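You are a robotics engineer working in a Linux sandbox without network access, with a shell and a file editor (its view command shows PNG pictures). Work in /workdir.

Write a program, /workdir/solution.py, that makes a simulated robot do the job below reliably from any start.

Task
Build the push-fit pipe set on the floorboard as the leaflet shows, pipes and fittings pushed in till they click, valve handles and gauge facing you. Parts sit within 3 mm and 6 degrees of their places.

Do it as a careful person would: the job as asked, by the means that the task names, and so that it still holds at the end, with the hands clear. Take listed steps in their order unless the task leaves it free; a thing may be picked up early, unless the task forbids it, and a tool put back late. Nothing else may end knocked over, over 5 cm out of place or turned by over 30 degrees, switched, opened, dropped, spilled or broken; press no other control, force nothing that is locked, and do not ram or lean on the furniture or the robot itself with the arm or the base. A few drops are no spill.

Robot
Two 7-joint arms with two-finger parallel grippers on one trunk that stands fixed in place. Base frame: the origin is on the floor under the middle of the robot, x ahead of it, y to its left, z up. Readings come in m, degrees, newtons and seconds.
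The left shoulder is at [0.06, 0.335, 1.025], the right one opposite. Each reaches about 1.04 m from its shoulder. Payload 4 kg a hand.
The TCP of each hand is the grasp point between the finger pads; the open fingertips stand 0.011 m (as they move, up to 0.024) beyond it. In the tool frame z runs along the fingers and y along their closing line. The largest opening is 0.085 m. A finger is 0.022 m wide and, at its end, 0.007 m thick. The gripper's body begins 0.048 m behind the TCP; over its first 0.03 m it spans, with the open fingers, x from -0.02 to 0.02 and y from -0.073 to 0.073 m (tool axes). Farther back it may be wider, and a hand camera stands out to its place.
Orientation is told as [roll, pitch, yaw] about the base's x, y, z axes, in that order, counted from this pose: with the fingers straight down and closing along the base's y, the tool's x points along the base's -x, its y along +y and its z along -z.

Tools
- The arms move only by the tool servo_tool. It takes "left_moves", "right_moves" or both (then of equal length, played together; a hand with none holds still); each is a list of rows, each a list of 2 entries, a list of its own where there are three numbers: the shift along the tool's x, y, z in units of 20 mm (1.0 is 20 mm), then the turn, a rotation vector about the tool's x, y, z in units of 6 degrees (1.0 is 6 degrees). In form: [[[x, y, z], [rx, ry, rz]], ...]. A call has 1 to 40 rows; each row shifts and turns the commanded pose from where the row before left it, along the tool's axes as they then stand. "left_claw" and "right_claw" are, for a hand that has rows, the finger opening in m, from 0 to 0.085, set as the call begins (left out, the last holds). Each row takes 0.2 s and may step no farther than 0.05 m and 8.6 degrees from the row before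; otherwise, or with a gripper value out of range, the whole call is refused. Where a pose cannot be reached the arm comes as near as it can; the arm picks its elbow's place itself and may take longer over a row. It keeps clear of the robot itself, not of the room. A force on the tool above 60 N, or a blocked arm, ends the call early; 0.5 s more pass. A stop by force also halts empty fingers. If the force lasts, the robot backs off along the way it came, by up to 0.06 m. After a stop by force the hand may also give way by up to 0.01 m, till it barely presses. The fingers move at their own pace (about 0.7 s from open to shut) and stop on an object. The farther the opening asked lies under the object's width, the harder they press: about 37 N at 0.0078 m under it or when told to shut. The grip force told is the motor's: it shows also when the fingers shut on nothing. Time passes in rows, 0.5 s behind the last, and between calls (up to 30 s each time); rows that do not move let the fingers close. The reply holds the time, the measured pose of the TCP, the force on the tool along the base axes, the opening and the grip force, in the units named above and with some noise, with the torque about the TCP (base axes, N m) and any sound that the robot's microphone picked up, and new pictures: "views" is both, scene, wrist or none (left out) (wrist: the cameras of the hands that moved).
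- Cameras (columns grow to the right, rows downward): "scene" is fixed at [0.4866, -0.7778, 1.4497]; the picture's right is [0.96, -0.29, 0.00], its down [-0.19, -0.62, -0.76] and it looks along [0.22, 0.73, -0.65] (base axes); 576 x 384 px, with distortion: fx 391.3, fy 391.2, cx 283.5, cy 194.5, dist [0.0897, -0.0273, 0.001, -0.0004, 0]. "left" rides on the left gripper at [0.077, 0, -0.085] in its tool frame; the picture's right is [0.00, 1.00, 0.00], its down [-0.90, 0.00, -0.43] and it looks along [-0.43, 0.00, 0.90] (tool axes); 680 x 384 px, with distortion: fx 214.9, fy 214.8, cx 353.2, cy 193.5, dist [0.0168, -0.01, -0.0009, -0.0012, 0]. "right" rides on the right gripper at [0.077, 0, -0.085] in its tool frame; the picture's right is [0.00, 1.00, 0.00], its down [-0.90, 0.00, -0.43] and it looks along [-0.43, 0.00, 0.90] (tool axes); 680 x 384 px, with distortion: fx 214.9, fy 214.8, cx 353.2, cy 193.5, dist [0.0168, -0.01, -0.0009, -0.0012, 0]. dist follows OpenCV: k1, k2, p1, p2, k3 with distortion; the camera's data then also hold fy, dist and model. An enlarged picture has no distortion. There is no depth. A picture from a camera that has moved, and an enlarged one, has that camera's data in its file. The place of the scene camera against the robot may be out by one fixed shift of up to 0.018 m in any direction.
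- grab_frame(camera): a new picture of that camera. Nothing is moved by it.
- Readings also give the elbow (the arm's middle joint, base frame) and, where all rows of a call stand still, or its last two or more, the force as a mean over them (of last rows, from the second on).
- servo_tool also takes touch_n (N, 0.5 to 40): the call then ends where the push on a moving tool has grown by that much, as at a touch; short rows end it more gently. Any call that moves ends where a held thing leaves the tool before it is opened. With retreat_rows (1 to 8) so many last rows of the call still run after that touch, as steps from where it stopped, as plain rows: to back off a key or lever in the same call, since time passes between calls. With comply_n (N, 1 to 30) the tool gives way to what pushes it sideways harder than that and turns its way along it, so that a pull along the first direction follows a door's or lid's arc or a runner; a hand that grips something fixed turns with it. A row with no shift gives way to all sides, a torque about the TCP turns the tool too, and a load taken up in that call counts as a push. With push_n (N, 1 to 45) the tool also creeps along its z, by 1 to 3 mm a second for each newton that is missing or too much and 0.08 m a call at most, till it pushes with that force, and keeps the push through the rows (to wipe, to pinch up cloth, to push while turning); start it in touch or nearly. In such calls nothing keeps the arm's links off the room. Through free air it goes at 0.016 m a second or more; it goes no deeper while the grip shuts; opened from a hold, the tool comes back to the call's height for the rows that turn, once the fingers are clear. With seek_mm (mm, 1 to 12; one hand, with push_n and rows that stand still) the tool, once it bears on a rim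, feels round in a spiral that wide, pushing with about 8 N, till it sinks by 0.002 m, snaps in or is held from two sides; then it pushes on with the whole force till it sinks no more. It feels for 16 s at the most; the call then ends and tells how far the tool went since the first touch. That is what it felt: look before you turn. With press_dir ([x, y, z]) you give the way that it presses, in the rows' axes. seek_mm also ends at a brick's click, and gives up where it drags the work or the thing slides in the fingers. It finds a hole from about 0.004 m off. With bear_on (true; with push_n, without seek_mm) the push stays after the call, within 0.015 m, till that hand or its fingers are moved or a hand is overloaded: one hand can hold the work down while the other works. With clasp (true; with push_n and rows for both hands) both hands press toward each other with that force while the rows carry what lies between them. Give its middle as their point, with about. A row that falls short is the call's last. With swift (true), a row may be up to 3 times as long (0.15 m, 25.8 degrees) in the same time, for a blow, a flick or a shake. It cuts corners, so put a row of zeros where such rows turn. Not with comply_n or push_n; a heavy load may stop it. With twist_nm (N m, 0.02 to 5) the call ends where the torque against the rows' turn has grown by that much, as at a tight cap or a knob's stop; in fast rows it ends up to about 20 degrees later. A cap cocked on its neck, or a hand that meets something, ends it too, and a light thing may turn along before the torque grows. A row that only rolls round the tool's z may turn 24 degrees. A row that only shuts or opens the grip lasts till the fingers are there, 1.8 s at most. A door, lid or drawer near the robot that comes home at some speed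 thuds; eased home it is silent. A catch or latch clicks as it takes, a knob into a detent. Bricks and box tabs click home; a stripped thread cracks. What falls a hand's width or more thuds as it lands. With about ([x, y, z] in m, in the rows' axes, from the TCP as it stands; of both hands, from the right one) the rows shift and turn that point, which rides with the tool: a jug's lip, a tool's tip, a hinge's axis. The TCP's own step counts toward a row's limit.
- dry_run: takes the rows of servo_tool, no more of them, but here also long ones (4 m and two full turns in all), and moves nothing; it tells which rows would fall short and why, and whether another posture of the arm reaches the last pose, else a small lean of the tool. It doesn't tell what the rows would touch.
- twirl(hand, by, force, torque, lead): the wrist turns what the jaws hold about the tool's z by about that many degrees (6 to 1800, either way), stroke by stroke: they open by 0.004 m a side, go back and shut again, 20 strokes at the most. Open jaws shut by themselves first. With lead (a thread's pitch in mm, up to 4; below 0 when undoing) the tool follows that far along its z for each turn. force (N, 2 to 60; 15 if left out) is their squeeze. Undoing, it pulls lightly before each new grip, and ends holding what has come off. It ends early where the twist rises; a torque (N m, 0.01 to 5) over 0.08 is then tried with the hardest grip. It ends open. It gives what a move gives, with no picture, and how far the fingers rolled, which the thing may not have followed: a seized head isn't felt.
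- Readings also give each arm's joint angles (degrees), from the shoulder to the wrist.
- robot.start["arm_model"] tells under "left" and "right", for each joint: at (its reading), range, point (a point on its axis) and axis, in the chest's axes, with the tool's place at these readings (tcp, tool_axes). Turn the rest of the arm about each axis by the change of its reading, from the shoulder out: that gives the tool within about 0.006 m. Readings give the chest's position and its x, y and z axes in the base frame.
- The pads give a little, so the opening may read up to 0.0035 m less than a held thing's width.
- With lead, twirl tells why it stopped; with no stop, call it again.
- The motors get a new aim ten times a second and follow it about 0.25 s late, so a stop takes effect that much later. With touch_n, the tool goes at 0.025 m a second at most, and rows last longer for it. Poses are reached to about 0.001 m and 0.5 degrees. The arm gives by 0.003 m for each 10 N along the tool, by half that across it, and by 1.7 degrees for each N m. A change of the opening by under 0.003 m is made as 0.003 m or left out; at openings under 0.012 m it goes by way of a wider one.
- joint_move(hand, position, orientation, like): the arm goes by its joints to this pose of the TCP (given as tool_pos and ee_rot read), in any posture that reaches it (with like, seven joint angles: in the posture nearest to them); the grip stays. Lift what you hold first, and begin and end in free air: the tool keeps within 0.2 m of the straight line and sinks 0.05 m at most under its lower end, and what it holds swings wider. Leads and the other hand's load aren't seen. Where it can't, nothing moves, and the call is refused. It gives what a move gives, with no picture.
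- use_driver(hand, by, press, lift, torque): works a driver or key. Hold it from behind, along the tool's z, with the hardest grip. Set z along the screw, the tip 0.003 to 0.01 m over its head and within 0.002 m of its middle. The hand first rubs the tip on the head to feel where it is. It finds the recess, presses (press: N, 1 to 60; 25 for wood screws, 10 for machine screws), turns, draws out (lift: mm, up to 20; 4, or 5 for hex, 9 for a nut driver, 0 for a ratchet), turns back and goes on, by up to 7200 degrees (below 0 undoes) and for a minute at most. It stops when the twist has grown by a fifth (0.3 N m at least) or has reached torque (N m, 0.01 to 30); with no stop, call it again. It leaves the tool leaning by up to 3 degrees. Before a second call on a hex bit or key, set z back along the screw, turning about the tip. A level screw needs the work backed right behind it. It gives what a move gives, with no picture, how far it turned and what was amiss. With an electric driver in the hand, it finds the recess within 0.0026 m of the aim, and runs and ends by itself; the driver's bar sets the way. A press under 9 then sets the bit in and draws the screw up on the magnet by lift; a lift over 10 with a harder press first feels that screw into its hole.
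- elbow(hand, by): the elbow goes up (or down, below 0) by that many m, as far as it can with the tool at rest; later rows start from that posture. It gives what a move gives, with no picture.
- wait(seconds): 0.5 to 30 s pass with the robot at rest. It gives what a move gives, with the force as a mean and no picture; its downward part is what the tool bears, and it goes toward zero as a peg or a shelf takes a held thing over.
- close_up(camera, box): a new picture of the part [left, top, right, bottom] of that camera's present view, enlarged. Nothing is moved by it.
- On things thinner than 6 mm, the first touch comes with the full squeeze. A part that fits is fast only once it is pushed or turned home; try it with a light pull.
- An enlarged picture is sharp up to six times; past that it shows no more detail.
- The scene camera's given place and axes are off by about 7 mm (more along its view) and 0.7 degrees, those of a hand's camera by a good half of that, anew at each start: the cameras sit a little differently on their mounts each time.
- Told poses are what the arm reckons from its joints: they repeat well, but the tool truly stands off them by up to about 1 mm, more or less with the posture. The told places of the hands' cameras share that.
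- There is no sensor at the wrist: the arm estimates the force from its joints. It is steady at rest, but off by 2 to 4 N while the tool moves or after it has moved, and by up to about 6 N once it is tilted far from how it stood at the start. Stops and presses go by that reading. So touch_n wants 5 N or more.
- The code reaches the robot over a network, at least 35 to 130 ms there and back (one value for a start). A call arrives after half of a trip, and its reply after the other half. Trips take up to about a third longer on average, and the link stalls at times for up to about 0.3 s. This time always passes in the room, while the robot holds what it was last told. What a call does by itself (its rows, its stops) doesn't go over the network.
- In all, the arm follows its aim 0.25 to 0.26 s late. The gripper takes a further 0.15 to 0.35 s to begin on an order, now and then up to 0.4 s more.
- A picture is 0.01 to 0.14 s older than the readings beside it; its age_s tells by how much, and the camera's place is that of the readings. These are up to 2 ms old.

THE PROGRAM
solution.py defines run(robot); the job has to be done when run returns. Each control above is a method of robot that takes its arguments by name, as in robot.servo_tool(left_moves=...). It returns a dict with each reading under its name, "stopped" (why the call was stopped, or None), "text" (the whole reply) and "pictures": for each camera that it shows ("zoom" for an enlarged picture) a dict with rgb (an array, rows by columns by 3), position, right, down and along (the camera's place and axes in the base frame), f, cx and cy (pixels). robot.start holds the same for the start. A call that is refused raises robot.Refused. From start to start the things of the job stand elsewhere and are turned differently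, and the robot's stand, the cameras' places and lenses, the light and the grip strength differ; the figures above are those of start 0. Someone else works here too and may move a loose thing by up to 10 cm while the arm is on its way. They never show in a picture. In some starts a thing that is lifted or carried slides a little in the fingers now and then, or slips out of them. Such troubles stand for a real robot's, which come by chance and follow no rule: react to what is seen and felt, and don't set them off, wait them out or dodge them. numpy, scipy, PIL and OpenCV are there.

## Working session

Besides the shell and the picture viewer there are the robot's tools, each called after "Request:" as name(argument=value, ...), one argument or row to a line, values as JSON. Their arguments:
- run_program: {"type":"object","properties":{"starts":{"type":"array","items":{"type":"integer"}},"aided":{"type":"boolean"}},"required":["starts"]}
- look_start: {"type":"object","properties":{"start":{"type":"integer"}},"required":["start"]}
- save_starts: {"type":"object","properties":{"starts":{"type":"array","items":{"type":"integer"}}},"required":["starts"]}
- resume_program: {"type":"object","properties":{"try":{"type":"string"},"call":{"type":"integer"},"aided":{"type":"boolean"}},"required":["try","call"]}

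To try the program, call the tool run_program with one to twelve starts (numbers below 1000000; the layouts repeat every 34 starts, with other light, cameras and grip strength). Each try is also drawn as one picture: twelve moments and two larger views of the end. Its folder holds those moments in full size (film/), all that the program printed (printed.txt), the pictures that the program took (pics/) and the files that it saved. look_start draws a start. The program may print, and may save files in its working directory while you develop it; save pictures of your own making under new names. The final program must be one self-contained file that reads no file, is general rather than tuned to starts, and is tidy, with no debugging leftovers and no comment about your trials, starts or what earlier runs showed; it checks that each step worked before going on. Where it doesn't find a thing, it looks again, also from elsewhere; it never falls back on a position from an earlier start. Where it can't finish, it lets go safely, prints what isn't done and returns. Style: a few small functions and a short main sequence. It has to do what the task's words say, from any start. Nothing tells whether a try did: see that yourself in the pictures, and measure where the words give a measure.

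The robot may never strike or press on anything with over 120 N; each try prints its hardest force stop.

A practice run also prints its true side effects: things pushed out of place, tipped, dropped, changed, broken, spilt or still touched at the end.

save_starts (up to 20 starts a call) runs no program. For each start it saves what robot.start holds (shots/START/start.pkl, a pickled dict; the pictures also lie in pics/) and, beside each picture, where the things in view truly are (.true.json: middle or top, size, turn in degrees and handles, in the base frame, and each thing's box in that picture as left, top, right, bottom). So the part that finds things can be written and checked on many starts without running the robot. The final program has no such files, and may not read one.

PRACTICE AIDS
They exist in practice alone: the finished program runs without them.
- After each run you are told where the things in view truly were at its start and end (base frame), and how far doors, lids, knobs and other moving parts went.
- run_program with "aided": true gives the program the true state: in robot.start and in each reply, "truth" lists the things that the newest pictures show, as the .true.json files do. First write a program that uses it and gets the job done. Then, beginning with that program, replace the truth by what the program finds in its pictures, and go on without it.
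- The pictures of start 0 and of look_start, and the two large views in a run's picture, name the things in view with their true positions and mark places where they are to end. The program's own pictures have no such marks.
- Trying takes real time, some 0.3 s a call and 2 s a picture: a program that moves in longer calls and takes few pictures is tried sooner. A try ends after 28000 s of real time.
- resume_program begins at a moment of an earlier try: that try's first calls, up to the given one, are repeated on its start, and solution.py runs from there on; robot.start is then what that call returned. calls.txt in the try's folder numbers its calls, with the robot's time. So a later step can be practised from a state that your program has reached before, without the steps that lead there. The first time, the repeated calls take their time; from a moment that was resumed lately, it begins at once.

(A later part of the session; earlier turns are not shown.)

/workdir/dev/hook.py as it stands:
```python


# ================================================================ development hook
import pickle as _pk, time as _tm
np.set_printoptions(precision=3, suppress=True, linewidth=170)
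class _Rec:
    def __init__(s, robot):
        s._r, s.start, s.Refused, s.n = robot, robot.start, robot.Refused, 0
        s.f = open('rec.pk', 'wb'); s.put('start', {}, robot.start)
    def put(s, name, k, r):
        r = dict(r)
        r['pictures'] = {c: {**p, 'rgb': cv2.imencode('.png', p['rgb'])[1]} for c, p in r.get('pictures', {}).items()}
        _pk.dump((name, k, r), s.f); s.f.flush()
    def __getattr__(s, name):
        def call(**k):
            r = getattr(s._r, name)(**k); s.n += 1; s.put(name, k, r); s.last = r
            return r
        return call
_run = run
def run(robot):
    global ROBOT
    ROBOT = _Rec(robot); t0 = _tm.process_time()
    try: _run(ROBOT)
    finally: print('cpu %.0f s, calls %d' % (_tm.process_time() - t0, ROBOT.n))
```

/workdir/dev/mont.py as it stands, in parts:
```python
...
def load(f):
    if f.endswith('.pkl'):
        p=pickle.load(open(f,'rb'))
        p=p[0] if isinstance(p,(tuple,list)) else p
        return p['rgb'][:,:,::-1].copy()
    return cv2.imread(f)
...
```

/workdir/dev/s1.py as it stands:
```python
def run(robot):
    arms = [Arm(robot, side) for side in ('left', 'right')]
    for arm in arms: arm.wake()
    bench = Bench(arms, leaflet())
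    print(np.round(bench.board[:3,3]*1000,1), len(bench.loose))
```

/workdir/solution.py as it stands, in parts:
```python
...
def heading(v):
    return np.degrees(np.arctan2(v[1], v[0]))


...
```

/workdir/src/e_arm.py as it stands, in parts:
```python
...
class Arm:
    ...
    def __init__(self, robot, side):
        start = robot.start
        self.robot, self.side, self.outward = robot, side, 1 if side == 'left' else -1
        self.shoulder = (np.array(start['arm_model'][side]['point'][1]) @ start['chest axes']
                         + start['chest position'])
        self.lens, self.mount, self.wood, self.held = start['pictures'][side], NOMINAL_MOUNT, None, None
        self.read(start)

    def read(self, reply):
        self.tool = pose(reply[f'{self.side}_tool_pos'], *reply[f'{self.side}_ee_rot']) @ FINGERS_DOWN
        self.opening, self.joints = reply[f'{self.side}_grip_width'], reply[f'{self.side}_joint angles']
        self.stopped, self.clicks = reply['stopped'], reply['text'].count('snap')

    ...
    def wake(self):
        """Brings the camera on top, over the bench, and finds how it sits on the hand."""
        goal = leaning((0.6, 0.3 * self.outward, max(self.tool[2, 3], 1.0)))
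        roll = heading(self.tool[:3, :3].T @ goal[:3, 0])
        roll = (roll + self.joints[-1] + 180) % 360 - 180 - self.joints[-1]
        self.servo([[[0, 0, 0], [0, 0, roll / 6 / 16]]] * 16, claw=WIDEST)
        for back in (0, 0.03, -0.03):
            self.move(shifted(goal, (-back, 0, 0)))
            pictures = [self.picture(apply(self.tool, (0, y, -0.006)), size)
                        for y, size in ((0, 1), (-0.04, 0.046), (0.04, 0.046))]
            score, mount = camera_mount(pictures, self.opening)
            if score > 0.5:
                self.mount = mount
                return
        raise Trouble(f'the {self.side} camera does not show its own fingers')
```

Request:
run_program(
  starts=[0,1,3,4,6,8,12,15],
  aided=true,
)

```text
start 0: the program crashed; ended at 10 s after 7 calls; force stops 0; side effects: none; picture: runs/017_start0/film.png
truly, at the start (base frame, m): thin pipe collar middle [0.705, 0.357, 0.745], turned -92.0 degrees; thin pipe insert middle [0.642, 0.267, 0.762], turned -90.0 degrees; wide pipe collar middle [0.597, -0.189, 0.745], turned -73.0 degrees; wide pipe insert middle [0.698, 0.197, 0.762], turned -90.0 degrees; wide pipe collar middle [0.57, 0.299, 0.745], turned -97.0 degrees; wide pipe insert middle [0.698, 0.267, 0.762], turned -90.0 degrees; thin pipe collar middle [0.662, -0.389, 0.745], turned -92.0 degrees; thin pipe insert middle [0.642, 0.197, 0.762], turned -90.0 degrees; thin red pipe middle [0.775, 0.225, 0.79], turned -90.0 degrees; push-fit stop end middle [0.773, -0.465, 0.755], turned -100.0 degrees; wide red pipe middle [0.835, 0.315, 0.802], turned -90.0 degrees; red service valve middle [0.74, -0.365, 0.776], turned -108.0 degrees; wide blue pipe middle [0.835, 0.225, 0.802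], turned -90.0 degrees; blue service valve middle [0.698, -0.215, 0.776], turned -123.0 degrees; thin blue pipe middle [0.775, 0.315, 0.79], turned -90.0 degrees; push-fit stop end middle [0.734, -0.302, 0.755], turned -88.0 degrees
truly, at the end (base frame, m): thin pipe collar middle [0.705, 0.357, 0.745], turned -92.0 degrees; thin pipe insert middle [0.642, 0.267, 0.762], turned -90.0 degrees; wide pipe collar middle [0.597, -0.189, 0.745], turned -73.0 degrees; wide pipe insert middle [0.698, 0.197, 0.762], turned -90.0 degrees; wide pipe collar middle [0.57, 0.299, 0.745], turned -97.0 degrees; wide pipe insert middle [0.698, 0.267, 0.762], turned -90.0 degrees; thin pipe collar middle [0.662, -0.389, 0.745], turned -92.0 degrees; thin pipe insert middle [0.642, 0.197, 0.762], turned -90.0 degrees; thin red pipe middle [0.775, 0.225, 0.79], turned -90.0 degrees; push-fit stop end middle [0.773, -0.465, 0.755], turned -100.0 degrees; wide red pipe middle [0.835, 0.315, 0.802], turned -90.0 degrees; red service valve middle [0.74, -0.365, 0.776], turned -108.0 degrees; wide blue pipe middle [0.835, 0.225, 0.802], turned -90.0 degrees; blue service valve middle [0.698, -0.215, 0.776], turned -123.0 degrees; thin blue pipe middle [0.775, 0.315, 0.79], turned -90.0 degrees; push-fit stop end middle [0.734, -0.302, 0.755], turned -88.0 degrees
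cpu 0 s, calls 7
Traceback (most recent call last):
  File "solution.py", line 836, in run
    try: _run(ROBOT)
         ~~~~^^^^^^^
  File "solution.py", line 811, in run
    for arm in arms: arm.wake()
                     ~~~~~~~~^^
  File "solution.py", line 655, in wake
    self.move(shifted(goal, (-back, 0, 0)))
    ~~~~~~~~~^^^^^^^^^^^^^^^^^^^^^^^^^^^^^^
  File "solution.py", line 617, in move
    raise Trouble(f'the {self.side} arm does not reach {np.round(goal[:3, 3], 2)}')
<run_path>.Trouble: the right arm does not reach [ 0.6  -0.3   1.11]

start 1: the program crashed; ended at 10 s after 7 calls; force stops 0; side effects: none; picture: runs/017_start1/film.png
truly, at the start (base frame, m): thin pipe collar middle [0.724, 0.35, 0.745], turned -92.0 degrees; thin pipe insert middle [0.642, 0.267, 0.762], turned -90.0 degrees; wide pipe collar middle [0.607, -0.241, 0.745], turned -116.0 degrees; wide pipe insert middle [0.698, 0.197, 0.762], turned -90.0 degrees; wide pipe collar middle [0.604, 0.325, 0.745], turned -92.0 degrees; wide pipe insert middle [0.698, 0.267, 0.762], turned -90.0 degrees; thin pipe collar middle [0.624, -0.323, 0.745], turned -84.0 degrees; thin pipe insert middle [0.642, 0.197, 0.762], turned -90.0 degrees; thin red pipe middle [0.775, 0.225, 0.79], turned -90.0 degrees; push-fit stop end middle [0.567, -0.338, 0.755], turned -64.0 degrees; wide red pipe middle [0.835, 0.315, 0.802], turned -90.0 degrees; red service valve middle [0.709, -0.34, 0.776], turned -64.0 degrees; wide blue pipe middle [0.835, 0.225, 0.802], turned -90.0 degrees; blue service valve middle [0.785, -0.175, 0.776], turned -104.0 degrees; thin blue pipe middle [0.775, 0.315, 0.79], turned -90.0 degrees; push-fit stop end middle [0.745, -0.46, 0.755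], turned -70.0 degrees
truly, at the end (base frame, m): thin pipe collar middle [0.724, 0.35, 0.745], turned -92.0 degrees; thin pipe insert middle [0.642, 0.267, 0.762], turned -90.0 degrees; wide pipe collar middle [0.607, -0.241, 0.745], turned -116.0 degrees; wide pipe insert middle [0.698, 0.197, 0.762], turned -90.0 degrees; wide pipe collar middle [0.604, 0.325, 0.745], turned -92.0 degrees; wide pipe insert middle [0.698, 0.267, 0.762], turned -90.0 degrees; thin pipe collar middle [0.624, -0.323, 0.745], turned -84.0 degrees; thin pipe insert middle [0.642, 0.197, 0.762], turned -90.0 degrees; thin red pipe middle [0.775, 0.225, 0.79], turned -90.0 degrees; push-fit stop end middle [0.567, -0.338, 0.755], turned -64.0 degrees; wide red pipe middle [0.835, 0.315, 0.802], turned -90.0 degrees; red service valve middle [0.709, -0.34, 0.776], turned -64.0 degrees; wide blue pipe middle [0.835, 0.225, 0.802], turned -90.0 degrees; blue service valve middle [0.785, -0.175, 0.776], turned -104.0 degrees; thin blue pipe middle [0.775, 0.315, 0.79], turned -90.0 degrees; push-fit stop end middle [0.745, -0.46, 0.755], turned -70.0 degrees
cpu 0 s, calls 7
Traceback (most recent call last):
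  File "solution.py", line 836, in run
    try: _run(ROBOT)
         ~~~~^^^^^^^
  File "solution.py", line 811, in run
    for arm in arms: arm.wake()
                     ~~~~~~~~^^
  File "solution.py", line 655, in wake
    self.move(shifted(goal, (-back, 0, 0)))
    ~~~~~~~~~^^^^^^^^^^^^^^^^^^^^^^^^^^^^^^
  File "solution.py", line 617, in move
    raise Trouble(f'the {self.side} arm does not reach {np.round(goal[:3, 3], 2)}')
<run_path>.Trouble: the right arm does not reach [ 0.6  -0.3   1.03]

start 3: the program crashed; ended at 10 s after 7 calls; force stops 0; side effects: none; picture: runs/017_start3/film.png
truly, at the start (base frame, m): thin pipe collar middle [0.58, 0.281, 0.745], turned -114.0 degrees; thin pipe insert middle [0.642, 0.267, 0.762], turned -90.0 degrees; wide pipe collar middle [0.564, -0.185, 0.745], turned -77.0 degrees; wide pipe insert middle [0.698, 0.197, 0.762], turned -90.0 degrees; wide pipe collar middle [0.757, 0.394, 0.745], turned -88.0 degrees; wide pipe insert middle [0.698, 0.267, 0.762], turned -90.0 degrees; thin pipe collar middle [0.641, -0.273, 0.745], turned -58.0 degrees; thin pipe insert middle [0.642, 0.197, 0.762], turned -90.0 degrees; thin red pipe middle [0.775, 0.225, 0.79], turned -90.0 degrees; push-fit stop end middle [0.559, -0.303, 0.755], turned -117.0 degrees; wide red pipe middle [0.835, 0.315, 0.802], turned -90.0 degrees; red service valve middle [0.827, -0.216, 0.776], turned -78.0 degrees; wide blue pipe middle [0.835, 0.225, 0.802], turned -90.0 degrees; blue service valve middle [0.728, -0.278, 0.776], turned -109.0 degrees; thin blue pipe middle [0.775, 0.315, 0.79], turned -90.0 degrees; push-fit stop end middle [0.662, -0.408, 0.755], turned -119.0 degrees
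truly, at the end (base frame, m): thin pipe collar middle [0.58, 0.281, 0.745], turned -114.0 degrees; thin pipe insert middle [0.642, 0.267, 0.762], turned -90.0 degrees; wide pipe collar middle [0.564, -0.185, 0.745], turned -77.0 degrees; wide pipe insert middle [0.698, 0.197, 0.762], turned -90.0 degrees; wide pipe collar middle [0.757, 0.394, 0.745], turned -88.0 degrees; wide pipe insert middle [0.698, 0.267, 0.762], turned -90.0 degrees; thin pipe collar middle [0.641, -0.273, 0.745], turned -58.0 degrees; thin pipe insert middle [0.642, 0.197, 0.762], turned -90.0 degrees; thin red pipe middle [0.775, 0.225, 0.79], turned -90.0 degrees; push-fit stop end middle [0.559, -0.303, 0.755], turned -117.0 degrees; wide red pipe middle [0.835, 0.315, 0.802], turned -90.0 degrees; red service valve middle [0.827, -0.216, 0.776], turned -78.0 degrees; wide blue pipe middle [0.835, 0.225, 0.802], turned -90.0 degrees; blue service valve middle [0.728, -0.278, 0.776], turned -109.0 degrees; thin blue pipe middle [0.775, 0.315, 0.79], turned -90.0 degrees; push-fit stop end middle [0.662, -0.408, 0.755], turned -119.0 degrees
cpu 0 s, calls 7
Traceback (most recent call last):
  File "solution.py", line 836, in run
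    try: _run(ROBOT)
         ~~~~^^^^^^^
  File "solution.py", line 811, in run
    for arm in arms: arm.wake()
                     ~~~~~~~~^^
  File "solution.py", line 655, in wake
    self.move(shifted(goal, (-back, 0, 0)))
    ~~~~~~~~~^^^^^^^^^^^^^^^^^^^^^^^^^^^^^^
  File "solution.py", line 617, in move
    raise Trouble(f'the {self.side} arm does not reach {np.round(goal[:3, 3], 2)}')
<run_path>.Trouble: the right arm does not reach [ 0.6  -0.3   1.07]

start 4: the program crashed; ended at 9 s after 7 calls; force stops 0; side effects: none; picture: runs/017_start4/film.png
truly, at the start (base frame, m): thin pipe collar middle [0.704, 0.325, 0.745], turned -110.0 degrees; thin pipe insert middle [0.642, 0.267, 0.762], turned -90.0 degrees; wide pipe collar middle [0.631, -0.196, 0.745], turned -72.0 degrees; wide pipe insert middle [0.698, 0.197, 0.762], turned -90.0 degrees; wide pipe collar middle [0.617, 0.331, 0.745], turned -102.0 degrees; wide pipe insert middle [0.698, 0.267, 0.762], turned -90.0 degrees; thin pipe collar middle [0.626, -0.373, 0.745], turned -84.0 degrees; thin pipe insert middle [0.642, 0.197, 0.762], turned -90.0 degrees; thin red pipe middle [0.775, 0.225, 0.79], turned -90.0 degrees; push-fit stop end middle [0.551, -0.437, 0.755], turned -97.0 degrees; wide red pipe middle [0.835, 0.315, 0.802], turned -90.0 degrees; red service valve middle [0.699, -0.318, 0.776], turned -77.0 degrees; wide blue pipe middle [0.835, 0.225, 0.802], turned -90.0 degrees; blue service valve middle [0.737, -0.255, 0.776], turned -79.0 degrees; thin blue pipe middle [0.775, 0.315, 0.79], turned -90.0 degrees; push-fit stop end middle [0.703, -0.448, 0.755], turned -109.0 degrees
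truly, at the end (base frame, m): thin pipe collar middle [0.704, 0.325, 0.745], turned -110.0 degrees; thin pipe insert middle [0.642, 0.267, 0.762], turned -90.0 degrees; wide pipe collar middle [0.631, -0.196, 0.745], turned -72.0 degrees; wide pipe insert middle [0.698, 0.197, 0.762], turned -90.0 degrees; wide pipe collar middle [0.617, 0.331, 0.745], turned -102.0 degrees; wide pipe insert middle [0.698, 0.267, 0.762], turned -90.0 degrees; thin pipe collar middle [0.626, -0.373, 0.745], turned -84.0 degrees; thin pipe insert middle [0.642, 0.197, 0.762], turned -90.0 degrees; thin red pipe middle [0.775, 0.225, 0.79], turned -90.0 degrees; push-fit stop end middle [0.551, -0.437, 0.755], turned -97.0 degrees; wide red pipe middle [0.835, 0.315, 0.802], turned -90.0 degrees; red service valve middle [0.699, -0.318, 0.776], turned -77.0 degrees; wide blue pipe middle [0.835, 0.225, 0.802], turned -90.0 degrees; blue service valve middle [0.737, -0.255, 0.776], turned -79.0 degrees; thin blue pipe middle [0.775, 0.315, 0.79], turned -90.0 degrees; push-fit stop end middle [0.703, -0.448, 0.755], turned -109.0 degrees
cpu 0 s, calls 7
Traceback (most recent call last):
  File "solution.py", line 836, in run
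    try: _run(ROBOT)
         ~~~~^^^^^^^
  File "solution.py", line 811, in run
    for arm in arms: arm.wake()
                     ~~~~~~~~^^
  File "solution.py", line 655, in wake
    self.move(shifted(goal, (-back, 0, 0)))
    ~~~~~~~~~^^^^^^^^^^^^^^^^^^^^^^^^^^^^^^
  File "solution.py", line 617, in move
    raise Trouble(f'the {self.side} arm does not reach {np.round(goal[:3, 3], 2)}')
<run_path>.Trouble: the right arm does not reach [ 0.6  -0.3   1.09]

start 6: the program crashed; ended at 10 s after 7 calls; force stops 0; side effects: none; picture: runs/017_start6/film.png
truly, at the start (base frame, m): thin pipe collar middle [0.715, 0.331, 0.745], turned -127.0 degrees; thin pipe insert middle [0.642, 0.267, 0.762], turned -90.0 degrees; wide pipe collar middle [0.741, -0.24, 0.745], turned -92.0 degrees; wide pipe insert middle [0.698, 0.197, 0.762], turned -90.0 degrees; wide pipe collar middle [0.565, 0.29, 0.745], turned -85.0 degrees; wide pipe insert middle [0.698, 0.267, 0.762], turned -90.0 degrees; thin pipe collar middle [0.609, -0.239, 0.745], turned -72.0 degrees; thin pipe insert middle [0.642, 0.197, 0.762], turned -90.0 degrees; thin red pipe middle [0.775, 0.225, 0.79], turned -90.0 degrees; push-fit stop end middle [0.665, -0.393, 0.755], turned -58.0 degrees; wide red pipe middle [0.835, 0.315, 0.802], turned -90.0 degrees; red service valve middle [0.741, -0.362, 0.776], turned -90.0 degrees; wide blue pipe middle [0.835, 0.225, 0.802], turned -90.0 degrees; blue service valve middle [0.809, -0.152, 0.776], turned -85.0 degrees; thin blue pipe middle [0.775, 0.315, 0.79], turned -90.0 degrees; push-fit stop end middle [0.739, -0.465, 0.755], turned -104.0 degrees
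truly, at the end (base frame, m): thin pipe collar middle [0.715, 0.331, 0.745], turned -127.0 degrees; thin pipe insert middle [0.642, 0.267, 0.762], turned -90.0 degrees; wide pipe collar middle [0.741, -0.24, 0.745], turned -92.0 degrees; wide pipe insert middle [0.698, 0.197, 0.762], turned -90.0 degrees; wide pipe collar middle [0.565, 0.29, 0.745], turned -85.0 degrees; wide pipe insert middle [0.698, 0.267, 0.762], turned -90.0 degrees; thin pipe collar middle [0.609, -0.239, 0.745], turned -72.0 degrees; thin pipe insert middle [0.642, 0.197, 0.762], turned -90.0 degrees; push-fit stop end middle [0.665, -0.393, 0.755], turned -58.0 degrees; wide red pipe middle [0.835, 0.315, 0.802], turned -90.0 degrees; red service valve middle [0.741, -0.362, 0.776], turned -90.0 degrees; blue service valve middle [0.809, -0.152, 0.776], turned -85.0 degrees; thin blue pipe middle [0.775, 0.315, 0.79], turned -90.0 degrees; push-fit stop end middle [0.739, -0.465, 0.755], turned -104.0 degrees; copper test loop middle [0.825, -0.331, 0.801], turned -90.0 degrees
cpu 0 s, calls 7
Traceback (most recent call last):
  File "solution.py", line 836, in run
    try: _run(ROBOT)
         ~~~~^^^^^^^
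  File "solution.py", line 811, in run
    for arm in arms: arm.wake()
                     ~~~~~~~~^^
  File "solution.py", line 655, in wake
    self.move(shifted(goal, (-back, 0, 0)))
    ~~~~~~~~~^^^^^^^^^^^^^^^^^^^^^^^^^^^^^^
  File "solution.py", line 617, in move
    raise Trouble(f'the {self.side} arm does not reach {np.round(goal[:3, 3], 2)}')
<run_path>.Trouble: the right arm does not reach [ 0.6  -0.3   1.01]

start 8: the program crashed; ended at 10 s after 7 calls; force stops 0; side effects: none; picture: runs/017_start8/film.png
truly, at the start (base frame, m): thin pipe collar middle [0.57, 0.251, 0.745], turned -68.0 degrees; thin pipe insert middle [0.642, 0.267, 0.762], turned -90.0 degrees; wide pipe collar middle [0.61, -0.174, 0.745], turned -93.0 degrees; wide pipe insert middle [0.698, 0.197, 0.762], turned -90.0 degrees; wide pipe collar middle [0.616, 0.359, 0.745], turned -68.0 degrees; wide pipe insert middle [0.698, 0.267, 0.762], turned -90.0 degrees; thin pipe collar middle [0.556, -0.356, 0.745], turned -76.0 degrees; thin pipe insert middle [0.642, 0.197, 0.762], turned -90.0 degrees; thin red pipe middle [0.775, 0.225, 0.79], turned -90.0 degrees; push-fit stop end middle [0.621, -0.463, 0.755], turned -100.0 degrees; wide red pipe middle [0.835, 0.315, 0.802], turned -90.0 degrees; red service valve middle [0.695, -0.323, 0.776], turned -70.0 degrees; wide blue pipe middle [0.835, 0.225, 0.802], turned -90.0 degrees; blue service valve middle [0.722, -0.25, 0.776], turned -88.0 degrees; thin blue pipe middle [0.775, 0.315, 0.79], turned -90.0 degrees; push-fit stop end middle [0.761, -0.465, 0.755], turned -61.0 degrees
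truly, at the end (base frame, m): thin pipe collar middle [0.57, 0.251, 0.745], turned -68.0 degrees; thin pipe insert middle [0.642, 0.267, 0.762], turned -90.0 degrees; wide pipe collar middle [0.61, -0.174, 0.745], turned -93.0 degrees; wide pipe insert middle [0.698, 0.197, 0.762], turned -90.0 degrees; wide pipe collar middle [0.616, 0.359, 0.745], turned -68.0 degrees; wide pipe insert middle [0.698, 0.267, 0.762], turned -90.0 degrees; thin pipe collar middle [0.556, -0.356, 0.745], turned -76.0 degrees; thin pipe insert middle [0.642, 0.197, 0.762], turned -90.0 degrees; thin red pipe middle [0.775, 0.225, 0.79], turned -90.0 degrees; push-fit stop end middle [0.621, -0.463, 0.755], turned -100.0 degrees; wide red pipe middle [0.835, 0.315, 0.802], turned -90.0 degrees; red service valve middle [0.695, -0.323, 0.776], turned -70.0 degrees; wide blue pipe middle [0.835, 0.225, 0.802], turned -90.0 degrees; blue service valve middle [0.722, -0.25, 0.776], turned -88.0 degrees; thin blue pipe middle [0.775, 0.315, 0.79], turned -90.0 degrees; push-fit stop end middle [0.761, -0.465, 0.755], turned -61.0 degrees
cpu 0 s, calls 7
Traceback (most recent call last):
  File "solution.py", line 836, in run
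    try: _run(ROBOT)
         ~~~~^^^^^^^
  File "solution.py", line 811, in run
    for arm in arms: arm.wake()
                     ~~~~~~~~^^
  File "solution.py", line 655, in wake
    self.move(shifted(goal, (-back, 0, 0)))
    ~~~~~~~~~^^^^^^^^^^^^^^^^^^^^^^^^^^^^^^
  File "solution.py", line 617, in move
    raise Trouble(f'the {self.side} arm does not reach {np.round(goal[:3, 3], 2)}')
<run_path>.Trouble: the right arm does not reach [ 0.6  -0.3   1.07]

start 12: the program crashed; ended at 9 s after 7 calls; force stops 0; side effects: none; picture: runs/017_start12/film.png
truly, at the start (base frame, m): thin pipe collar middle [0.763, 0.394, 0.745], turned -112.0 degrees; thin pipe insert middle [0.642, 0.267, 0.762], turned -90.0 degrees; wide pipe collar middle [0.665, -0.25, 0.745], turned -92.0 degrees; wide pipe insert middle [0.698, 0.197, 0.762], turned -90.0 degrees; wide pipe collar middle [0.623, 0.317, 0.745], turned -96.0 degrees; wide pipe insert middle [0.698, 0.267, 0.762], turned -90.0 degrees; thin pipe collar middle [0.579, -0.25, 0.745], turned -98.0 degrees; thin pipe insert middle [0.642, 0.197, 0.762], turned -90.0 degrees; thin red pipe middle [0.775, 0.225, 0.79], turned -90.0 degrees; push-fit stop end middle [0.569, -0.374, 0.755], turned -97.0 degrees; wide red pipe middle [0.835, 0.315, 0.802], turned -90.0 degrees; red service valve middle [0.751, -0.349, 0.776], turned -123.0 degrees; wide blue pipe middle [0.835, 0.225, 0.802], turned -90.0 degrees; blue service valve middle [0.784, -0.238, 0.776], turned -91.0 degrees; thin blue pipe middle [0.775, 0.315, 0.79], turned -90.0 degrees; push-fit stop end middle [0.656, -0.41, 0.755], turned -124.0 degrees
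truly, at the end (base frame, m): thin pipe collar middle [0.763, 0.394, 0.745], turned -112.0 degrees; thin pipe insert middle [0.642, 0.267, 0.762], turned -90.0 degrees; wide pipe collar middle [0.665, -0.25, 0.745], turned -92.0 degrees; wide pipe insert middle [0.698, 0.197, 0.762], turned -90.0 degrees; wide pipe collar middle [0.623, 0.317, 0.745], turned -96.0 degrees; wide pipe insert middle [0.698, 0.267, 0.762], turned -90.0 degrees; thin pipe collar middle [0.579, -0.25, 0.745], turned -98.0 degrees; thin pipe insert middle [0.642, 0.197, 0.762], turned -90.0 degrees; thin red pipe middle [0.775, 0.225, 0.79], turned -90.0 degrees; push-fit stop end middle [0.569, -0.374, 0.755], turned -97.0 degrees; wide red pipe middle [0.835, 0.315, 0.802], turned -90.0 degrees; red service valve middle [0.751, -0.349, 0.776], turned -123.0 degrees; wide blue pipe middle [0.835, 0.225, 0.802], turned -90.0 degrees; blue service valve middle [0.784, -0.238, 0.776], turned -91.0 degrees; thin blue pipe middle [0.775, 0.315, 0.79], turned -90.0 degrees; push-fit stop end middle [0.656, -0.41, 0.755], turned -124.0 degrees
cpu 0 s, calls 7
Traceback (most recent call last):
  File "solution.py", line 836, in run
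    try: _run(ROBOT)
         ~~~~^^^^^^^
  File "solution.py", line 811, in run
    for arm in arms: arm.wake()
                     ~~~~~~~~^^
  File "solution.py", line 655, in wake
    self.move(shifted(goal, (-back, 0, 0)))
    ~~~~~~~~~^^^^^^^^^^^^^^^^^^^^^^^^^^^^^^
  File "solution.py", line 617, in move
    raise Trouble(f'the {self.side} arm does not reach {np.round(goal[:3, 3], 2)}')
<run_path>.Trouble: the right arm does not reach [ 0.6  -0.3   1.02]

start 15: the program crashed; ended at 9 s after 7 calls; force stops 0; side effects: none; picture: runs/017_start15/film.png
truly, at the start (base frame, m): thin pipe collar middle [0.696, 0.327, 0.745], turned -60.0 degrees; thin pipe insert middle [0.642, 0.267, 0.762], turned -90.0 degrees; wide pipe collar middle [0.66, -0.219, 0.745], turned -57.0 degrees; wide pipe insert middle [0.698, 0.197, 0.762], turned -90.0 degrees; wide pipe collar middle [0.571, 0.32, 0.745], turned -116.0 degrees; wide pipe insert middle [0.698, 0.267, 0.762], turned -90.0 degrees; thin pipe collar middle [0.596, -0.304, 0.745], turned -79.0 degrees; thin pipe insert middle [0.642, 0.197, 0.762], turned -90.0 degrees; thin red pipe middle [0.775, 0.225, 0.79], turned -90.0 degrees; push-fit stop end middle [0.617, -0.411, 0.755], turned -123.0 degrees; wide red pipe middle [0.835, 0.315, 0.802], turned -90.0 degrees; red service valve middle [0.7, -0.365, 0.776], turned -87.0 degrees; wide blue pipe middle [0.835, 0.225, 0.802], turned -90.0 degrees; blue service valve middle [0.79, -0.2, 0.776], turned -60.0 degrees; thin blue pipe middle [0.775, 0.315, 0.79], turned -90.0 degrees; push-fit stop end middle [0.676, -0.463, 0.755], turned -109.0 degrees
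truly, at the end (base frame, m): thin pipe collar middle [0.696, 0.327, 0.745], turned -60.0 degrees; thin pipe insert middle [0.642, 0.267, 0.762], turned -90.0 degrees; wide pipe collar middle [0.66, -0.219, 0.745], turned -57.0 degrees; wide pipe insert middle [0.698, 0.197, 0.762], turned -90.0 degrees; wide pipe collar middle [0.571, 0.32, 0.745], turned -116.0 degrees; wide pipe insert middle [0.698, 0.267, 0.762], turned -90.0 degrees; thin pipe collar middle [0.596, -0.304, 0.745], turned -79.0 degrees; thin pipe insert middle [0.642, 0.197, 0.762], turned -90.0 degrees; thin red pipe middle [0.775, 0.225, 0.79], turned -90.0 degrees; push-fit stop end middle [0.617, -0.411, 0.755], turned -123.0 degrees; wide red pipe middle [0.835, 0.315, 0.802], turned -90.0 degrees; red service valve middle [0.7, -0.365, 0.776], turned -87.0 degrees; wide blue pipe middle [0.835, 0.225, 0.802], turned -90.0 degrees; blue service valve middle [0.79, -0.2, 0.776], turned -60.0 degrees; thin blue pipe middle [0.775, 0.315, 0.79], turned -90.0 degrees; push-fit stop end middle [0.676, -0.463, 0.755], turned -109.0 degrees
cpu 0 s, calls 7
Traceback (most recent call last):
  File "solution.py", line 836, in run
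    try: _run(ROBOT)
         ~~~~^^^^^^^
  File "solution.py", line 811, in run
    for arm in arms: arm.wake()
                     ~~~~~~~~^^
  File "solution.py", line 655, in wake
    self.move(shifted(goal, (-back, 0, 0)))
    ~~~~~~~~~^^^^^^^^^^^^^^^^^^^^^^^^^^^^^^
  File "solution.py", line 617, in move
    raise Trouble(f'the {self.side} arm does not reach {np.round(goal[:3, 3], 2)}')
<run_path>.Trouble: the right arm does not reach [ 0.6  -0.3   1.03]
```

```bash
cd /workdir && cat >> dev/lib.py <<'E'
def records(d):
    out=[]
    with open(f'/workdir/runs/{d}/rec.pk','rb') as f:
        while True:
            try: out.append(pickle.load(f))
            except (EOFError,pickle.UnpicklingError): return out
def decoded(r):
    r=dict(r); r['pictures']={c:{**p,'rgb':cv2.imdecode(p['rgb'],1)} for c,p in r['pictures'].items()}; return r
E
python3 - <<'E'
exec(open('/workdir/dev/lib.py').read())
for n,k,r in records('017_start0'):
    if n=='servo_tool' or n=='start':
        print(n,{a:(len(b),np.round(b[0],2).tolist()) if isinstance(b,list) else b for a,b in k.items()})
        for s in ('left','right'): print('   ',r[s+'_tool_pos'],r[s+'_ee_rot'],r[s+'_joint angles'])
print(r['text'])
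E
```

```text
start {}
    [0.5281, 0.1283, 1.0117] [0.0, 0.0, 0.0] [4.4, 32.8, -33.5, 73.4, 17.8, 78.8, 143.1]
    [0.393, -0.2391, 1.1068] [0.1, -0.1, -0.1] [-46.2, 21.1, -85.3, 89.3, 21.1, 88.8, 140.7]
servo_tool {'left_moves': (16, [[0.0, 0.0, 0.0], [0.0, 0.0, -1.88]]), 'left_claw': 0.085}
    [0.5285, 0.1282, 1.0115] [0.2, 0.0, -179.9] [27.0, 28.9, 6.7, 74.5, -3.4, 76.8, -20.5]
    [0.393, -0.2392, 1.1068] [0.0, -0.1, -0.1] [-46.2, 21.1, -85.3, 89.3, 21.1, 88.8, 140.7]
servo_tool {'left_moves': (8, [[0.6, -1.43, -0.01], [0.0, 0.69, 0.0]])}
    [0.6005, 0.3005, 1.0129] [-0.3, 25.2, 179.8] [11.1, 17.2, 9.3, 98.1, -2.1, 39.8, -1.4]
    [0.393, -0.239, 1.1069] [0.0, -0.1, 0.0] [-46.2, 21.1, -85.3, 89.3, 21.1, 88.8, 140.7]
servo_tool {'right_moves': (16, [[0.0, 0.0, 0.0], [0.0, 0.0, -1.88]]), 'right_claw': 0.085}
    [0.5996, 0.3005, 1.0125] [-0.3, 25.1, 179.8] [11.2, 17.2, 9.3, 98.2, -2.0, 39.7, -1.5]
    [0.3925, -0.2387, 1.1058] [-0.3, -0.3, 76.9] [-29.4, 56.0, -124.2, 90.0, 51.1, 117.5, 175.7]
servo_tool {'right_moves': (18, [[0.04, -0.67, 0.0], [0.23, 0.19, -1.06]])}
    [0.5996, 0.3003, 1.0126] [-0.3, 25.1, 179.8] [11.2, 17.2, 9.3, 98.2, -2.0, 39.8, -1.5]
    [0.392, -0.2385, 1.1049] [-0.3, -0.2, 76.8] [-29.5, 55.9, -124.1, 90.2, 51.1, 117.3, 175.5]
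clock: 9.7
left_tool_pos: [0.5996, 0.3003, 1.0126]
left_ee_rot: [-0.3, 25.1, 179.8]
left_ft_force: [-0.3, 1.2, 0.0]
left_wrist_torque: [-0.22, -0.09, 0.09]
left_grip_width: 0.0852
left_finger_force: 0.1
left_joint angles: [11.2, 17.2, 9.3, 98.2, -2.0, 39.8, -1.5]
left_elbow: [0.1839, 0.3108, 1.4271]
right_tool_pos: [0.392, -0.2385, 1.1049]
right_ee_rot: [-0.3, -0.2, 76.8]
right_ft_force: [0.7, 0.5, 0.6]
right_wrist_torque: [-0.07, 0.21, 0.02]
right_grip_width: 0.0852
right_finger_force: 0.0
right_joint angles: [-29.5, 55.9, -124.1, 90.2, 51.1, 117.3, 175.5]
right_elbow: [0.353, -0.5129, 1.2651]
right hand out of reach, approached as far as the arm can: row 1 (row 1: joint 6, 7 at its end (1 is at the shoulder); short by 0.014 m and 6.0 degrees)
right joints allow a turn about the tool's z of: [360.0, 0.0]
chest position: [-0.0001, 0.0, 1.0247]
chest axes: [[1.0, 0.0, 0.0], [0.0, 1.0, 0.0], [0.0, 0.0, 1.0]]
```

```bash
cd /workdir && python3 - <<'E'
import pickle
d=pickle.load(open('shots/0/start.pkl','rb')); print(d['arm_model']['right']['axis'], d['arm_model']['right']['tool_axes'])
s=open('src/e_arm.py').read()
s=s.replace("""        roll = heading(self.tool[:3, :3].T @ goal[:3, 0])
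        roll = (roll + self.joints[-1] + 180) % 360 - 180 - self.joints[-1]
""","""        joints = self.robot.start['arm_model'][self.side]
        wound = joints['at'][-1] * np.dot(joints['axis'][-1], joints['tool_axes'][2])
        roll = (heading(goal[:3, 0] @ self.tool[:3, :3]) + wound + 180) % 360 - 180 - wound
""")
s=s.replace("""        self.opening, self.joints = reply[f'{self.side}_grip_width'], reply[f'{self.side}_joint angles']
""","""        self.opening = reply[f'{self.side}_grip_width']
""")
open('src/e_arm.py','w').write(s)
E
cat src/*.py dev/s1.py dev/hook.py > solution.py
```

```text
[[0.0, 0.0, 1.0], [0.7212, 0.6927, 0.0], [-0.2498, 0.2601, -0.9327], [-0.585, 0.727, 0.3595], [-0.7746, -0.6322, 0.0181], [-0.6323, 0.7747, -0.0006], [-0.0021, -0.0009, 1.0]] [[-1.0, 0.0007, -0.0021], [0.0007, 1.0, 0.0009], [0.0021, 0.0009, -1.0]]
```

Request:
run_program(
  starts=[4],
  aided=true,
)

```text
start 4: the program ran to its end; ended at 50 s after 33 calls; force stops 0; side effects: none; picture: runs/018_start4/film.png
truly, at the start (base frame, m): thin pipe collar middle [0.704, 0.325, 0.745], turned -110.0 degrees; thin pipe insert middle [0.642, 0.267, 0.762], turned -90.0 degrees; wide pipe collar middle [0.631, -0.196, 0.745], turned -72.0 degrees; wide pipe insert middle [0.698, 0.197, 0.762], turned -90.0 degrees; wide pipe collar middle [0.617, 0.331, 0.745], turned -102.0 degrees; wide pipe insert middle [0.698, 0.267, 0.762], turned -90.0 degrees; thin pipe collar middle [0.626, -0.373, 0.745], turned -84.0 degrees; thin pipe insert middle [0.642, 0.197, 0.762], turned -90.0 degrees; thin red pipe middle [0.775, 0.225, 0.79], turned -90.0 degrees; push-fit stop end middle [0.551, -0.437, 0.755], turned -97.0 degrees; wide red pipe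 middle [0.835, 0.315, 0.802], turned -90.0 degrees; red service valve middle [0.699, -0.318, 0.776], turned -77.0 degrees; wide blue pipe middle [0.835, 0.225, 0.802], turned -90.0 degrees; blue service valve middle [0.737, -0.255, 0.776], turned -79.0 degrees; thin blue pipe middle [0.775, 0.315, 0.79], turned -90.0 degrees; push-fit stop end middle [0.703, -0.448, 0.755], turned -109.0 degrees
truly, at the end (base frame, m): thin pipe collar middle [0.704, 0.325, 0.745], turned -110.0 degrees; thin pipe insert middle [0.642, 0.267, 0.762], turned -90.0 degrees; wide pipe collar middle [0.631, -0.196, 0.745], turned -72.0 degrees; wide pipe insert middle [0.698, 0.197, 0.762], turned -90.0 degrees; wide pipe collar middle [0.617, 0.331, 0.745], turned -102.0 degrees; wide pipe insert middle [0.698, 0.267, 0.762], turned -90.0 degrees; thin pipe collar middle [0.626, -0.373, 0.745], turned -84.0 degrees; thin pipe insert middle [0.642, 0.197, 0.762], turned -90.0 degrees; thin red pipe middle [0.775, 0.225, 0.79], turned -90.0 degrees; push-fit stop end middle [0.551, -0.437, 0.755], turned -97.0 degrees; wide red pipe middle [0.835, 0.315, 0.802], turned -90.0 degrees; red service valve middle [0.699, -0.318, 0.776], turned -77.0 degrees; wide blue pipe middle [0.835, 0.225, 0.802], turned -90.0 degrees; blue service valve middle [0.737, -0.255, 0.776], turned -79.0 degrees; thin blue pipe middle [0.775, 0.315, 0.79], turned -90.0 degrees; push-fit stop end middle [0.703, -0.448, 0.755], turned -109.0 degrees
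[705.  -29.9 798.2] 18
cpu 22 s, calls 33
```

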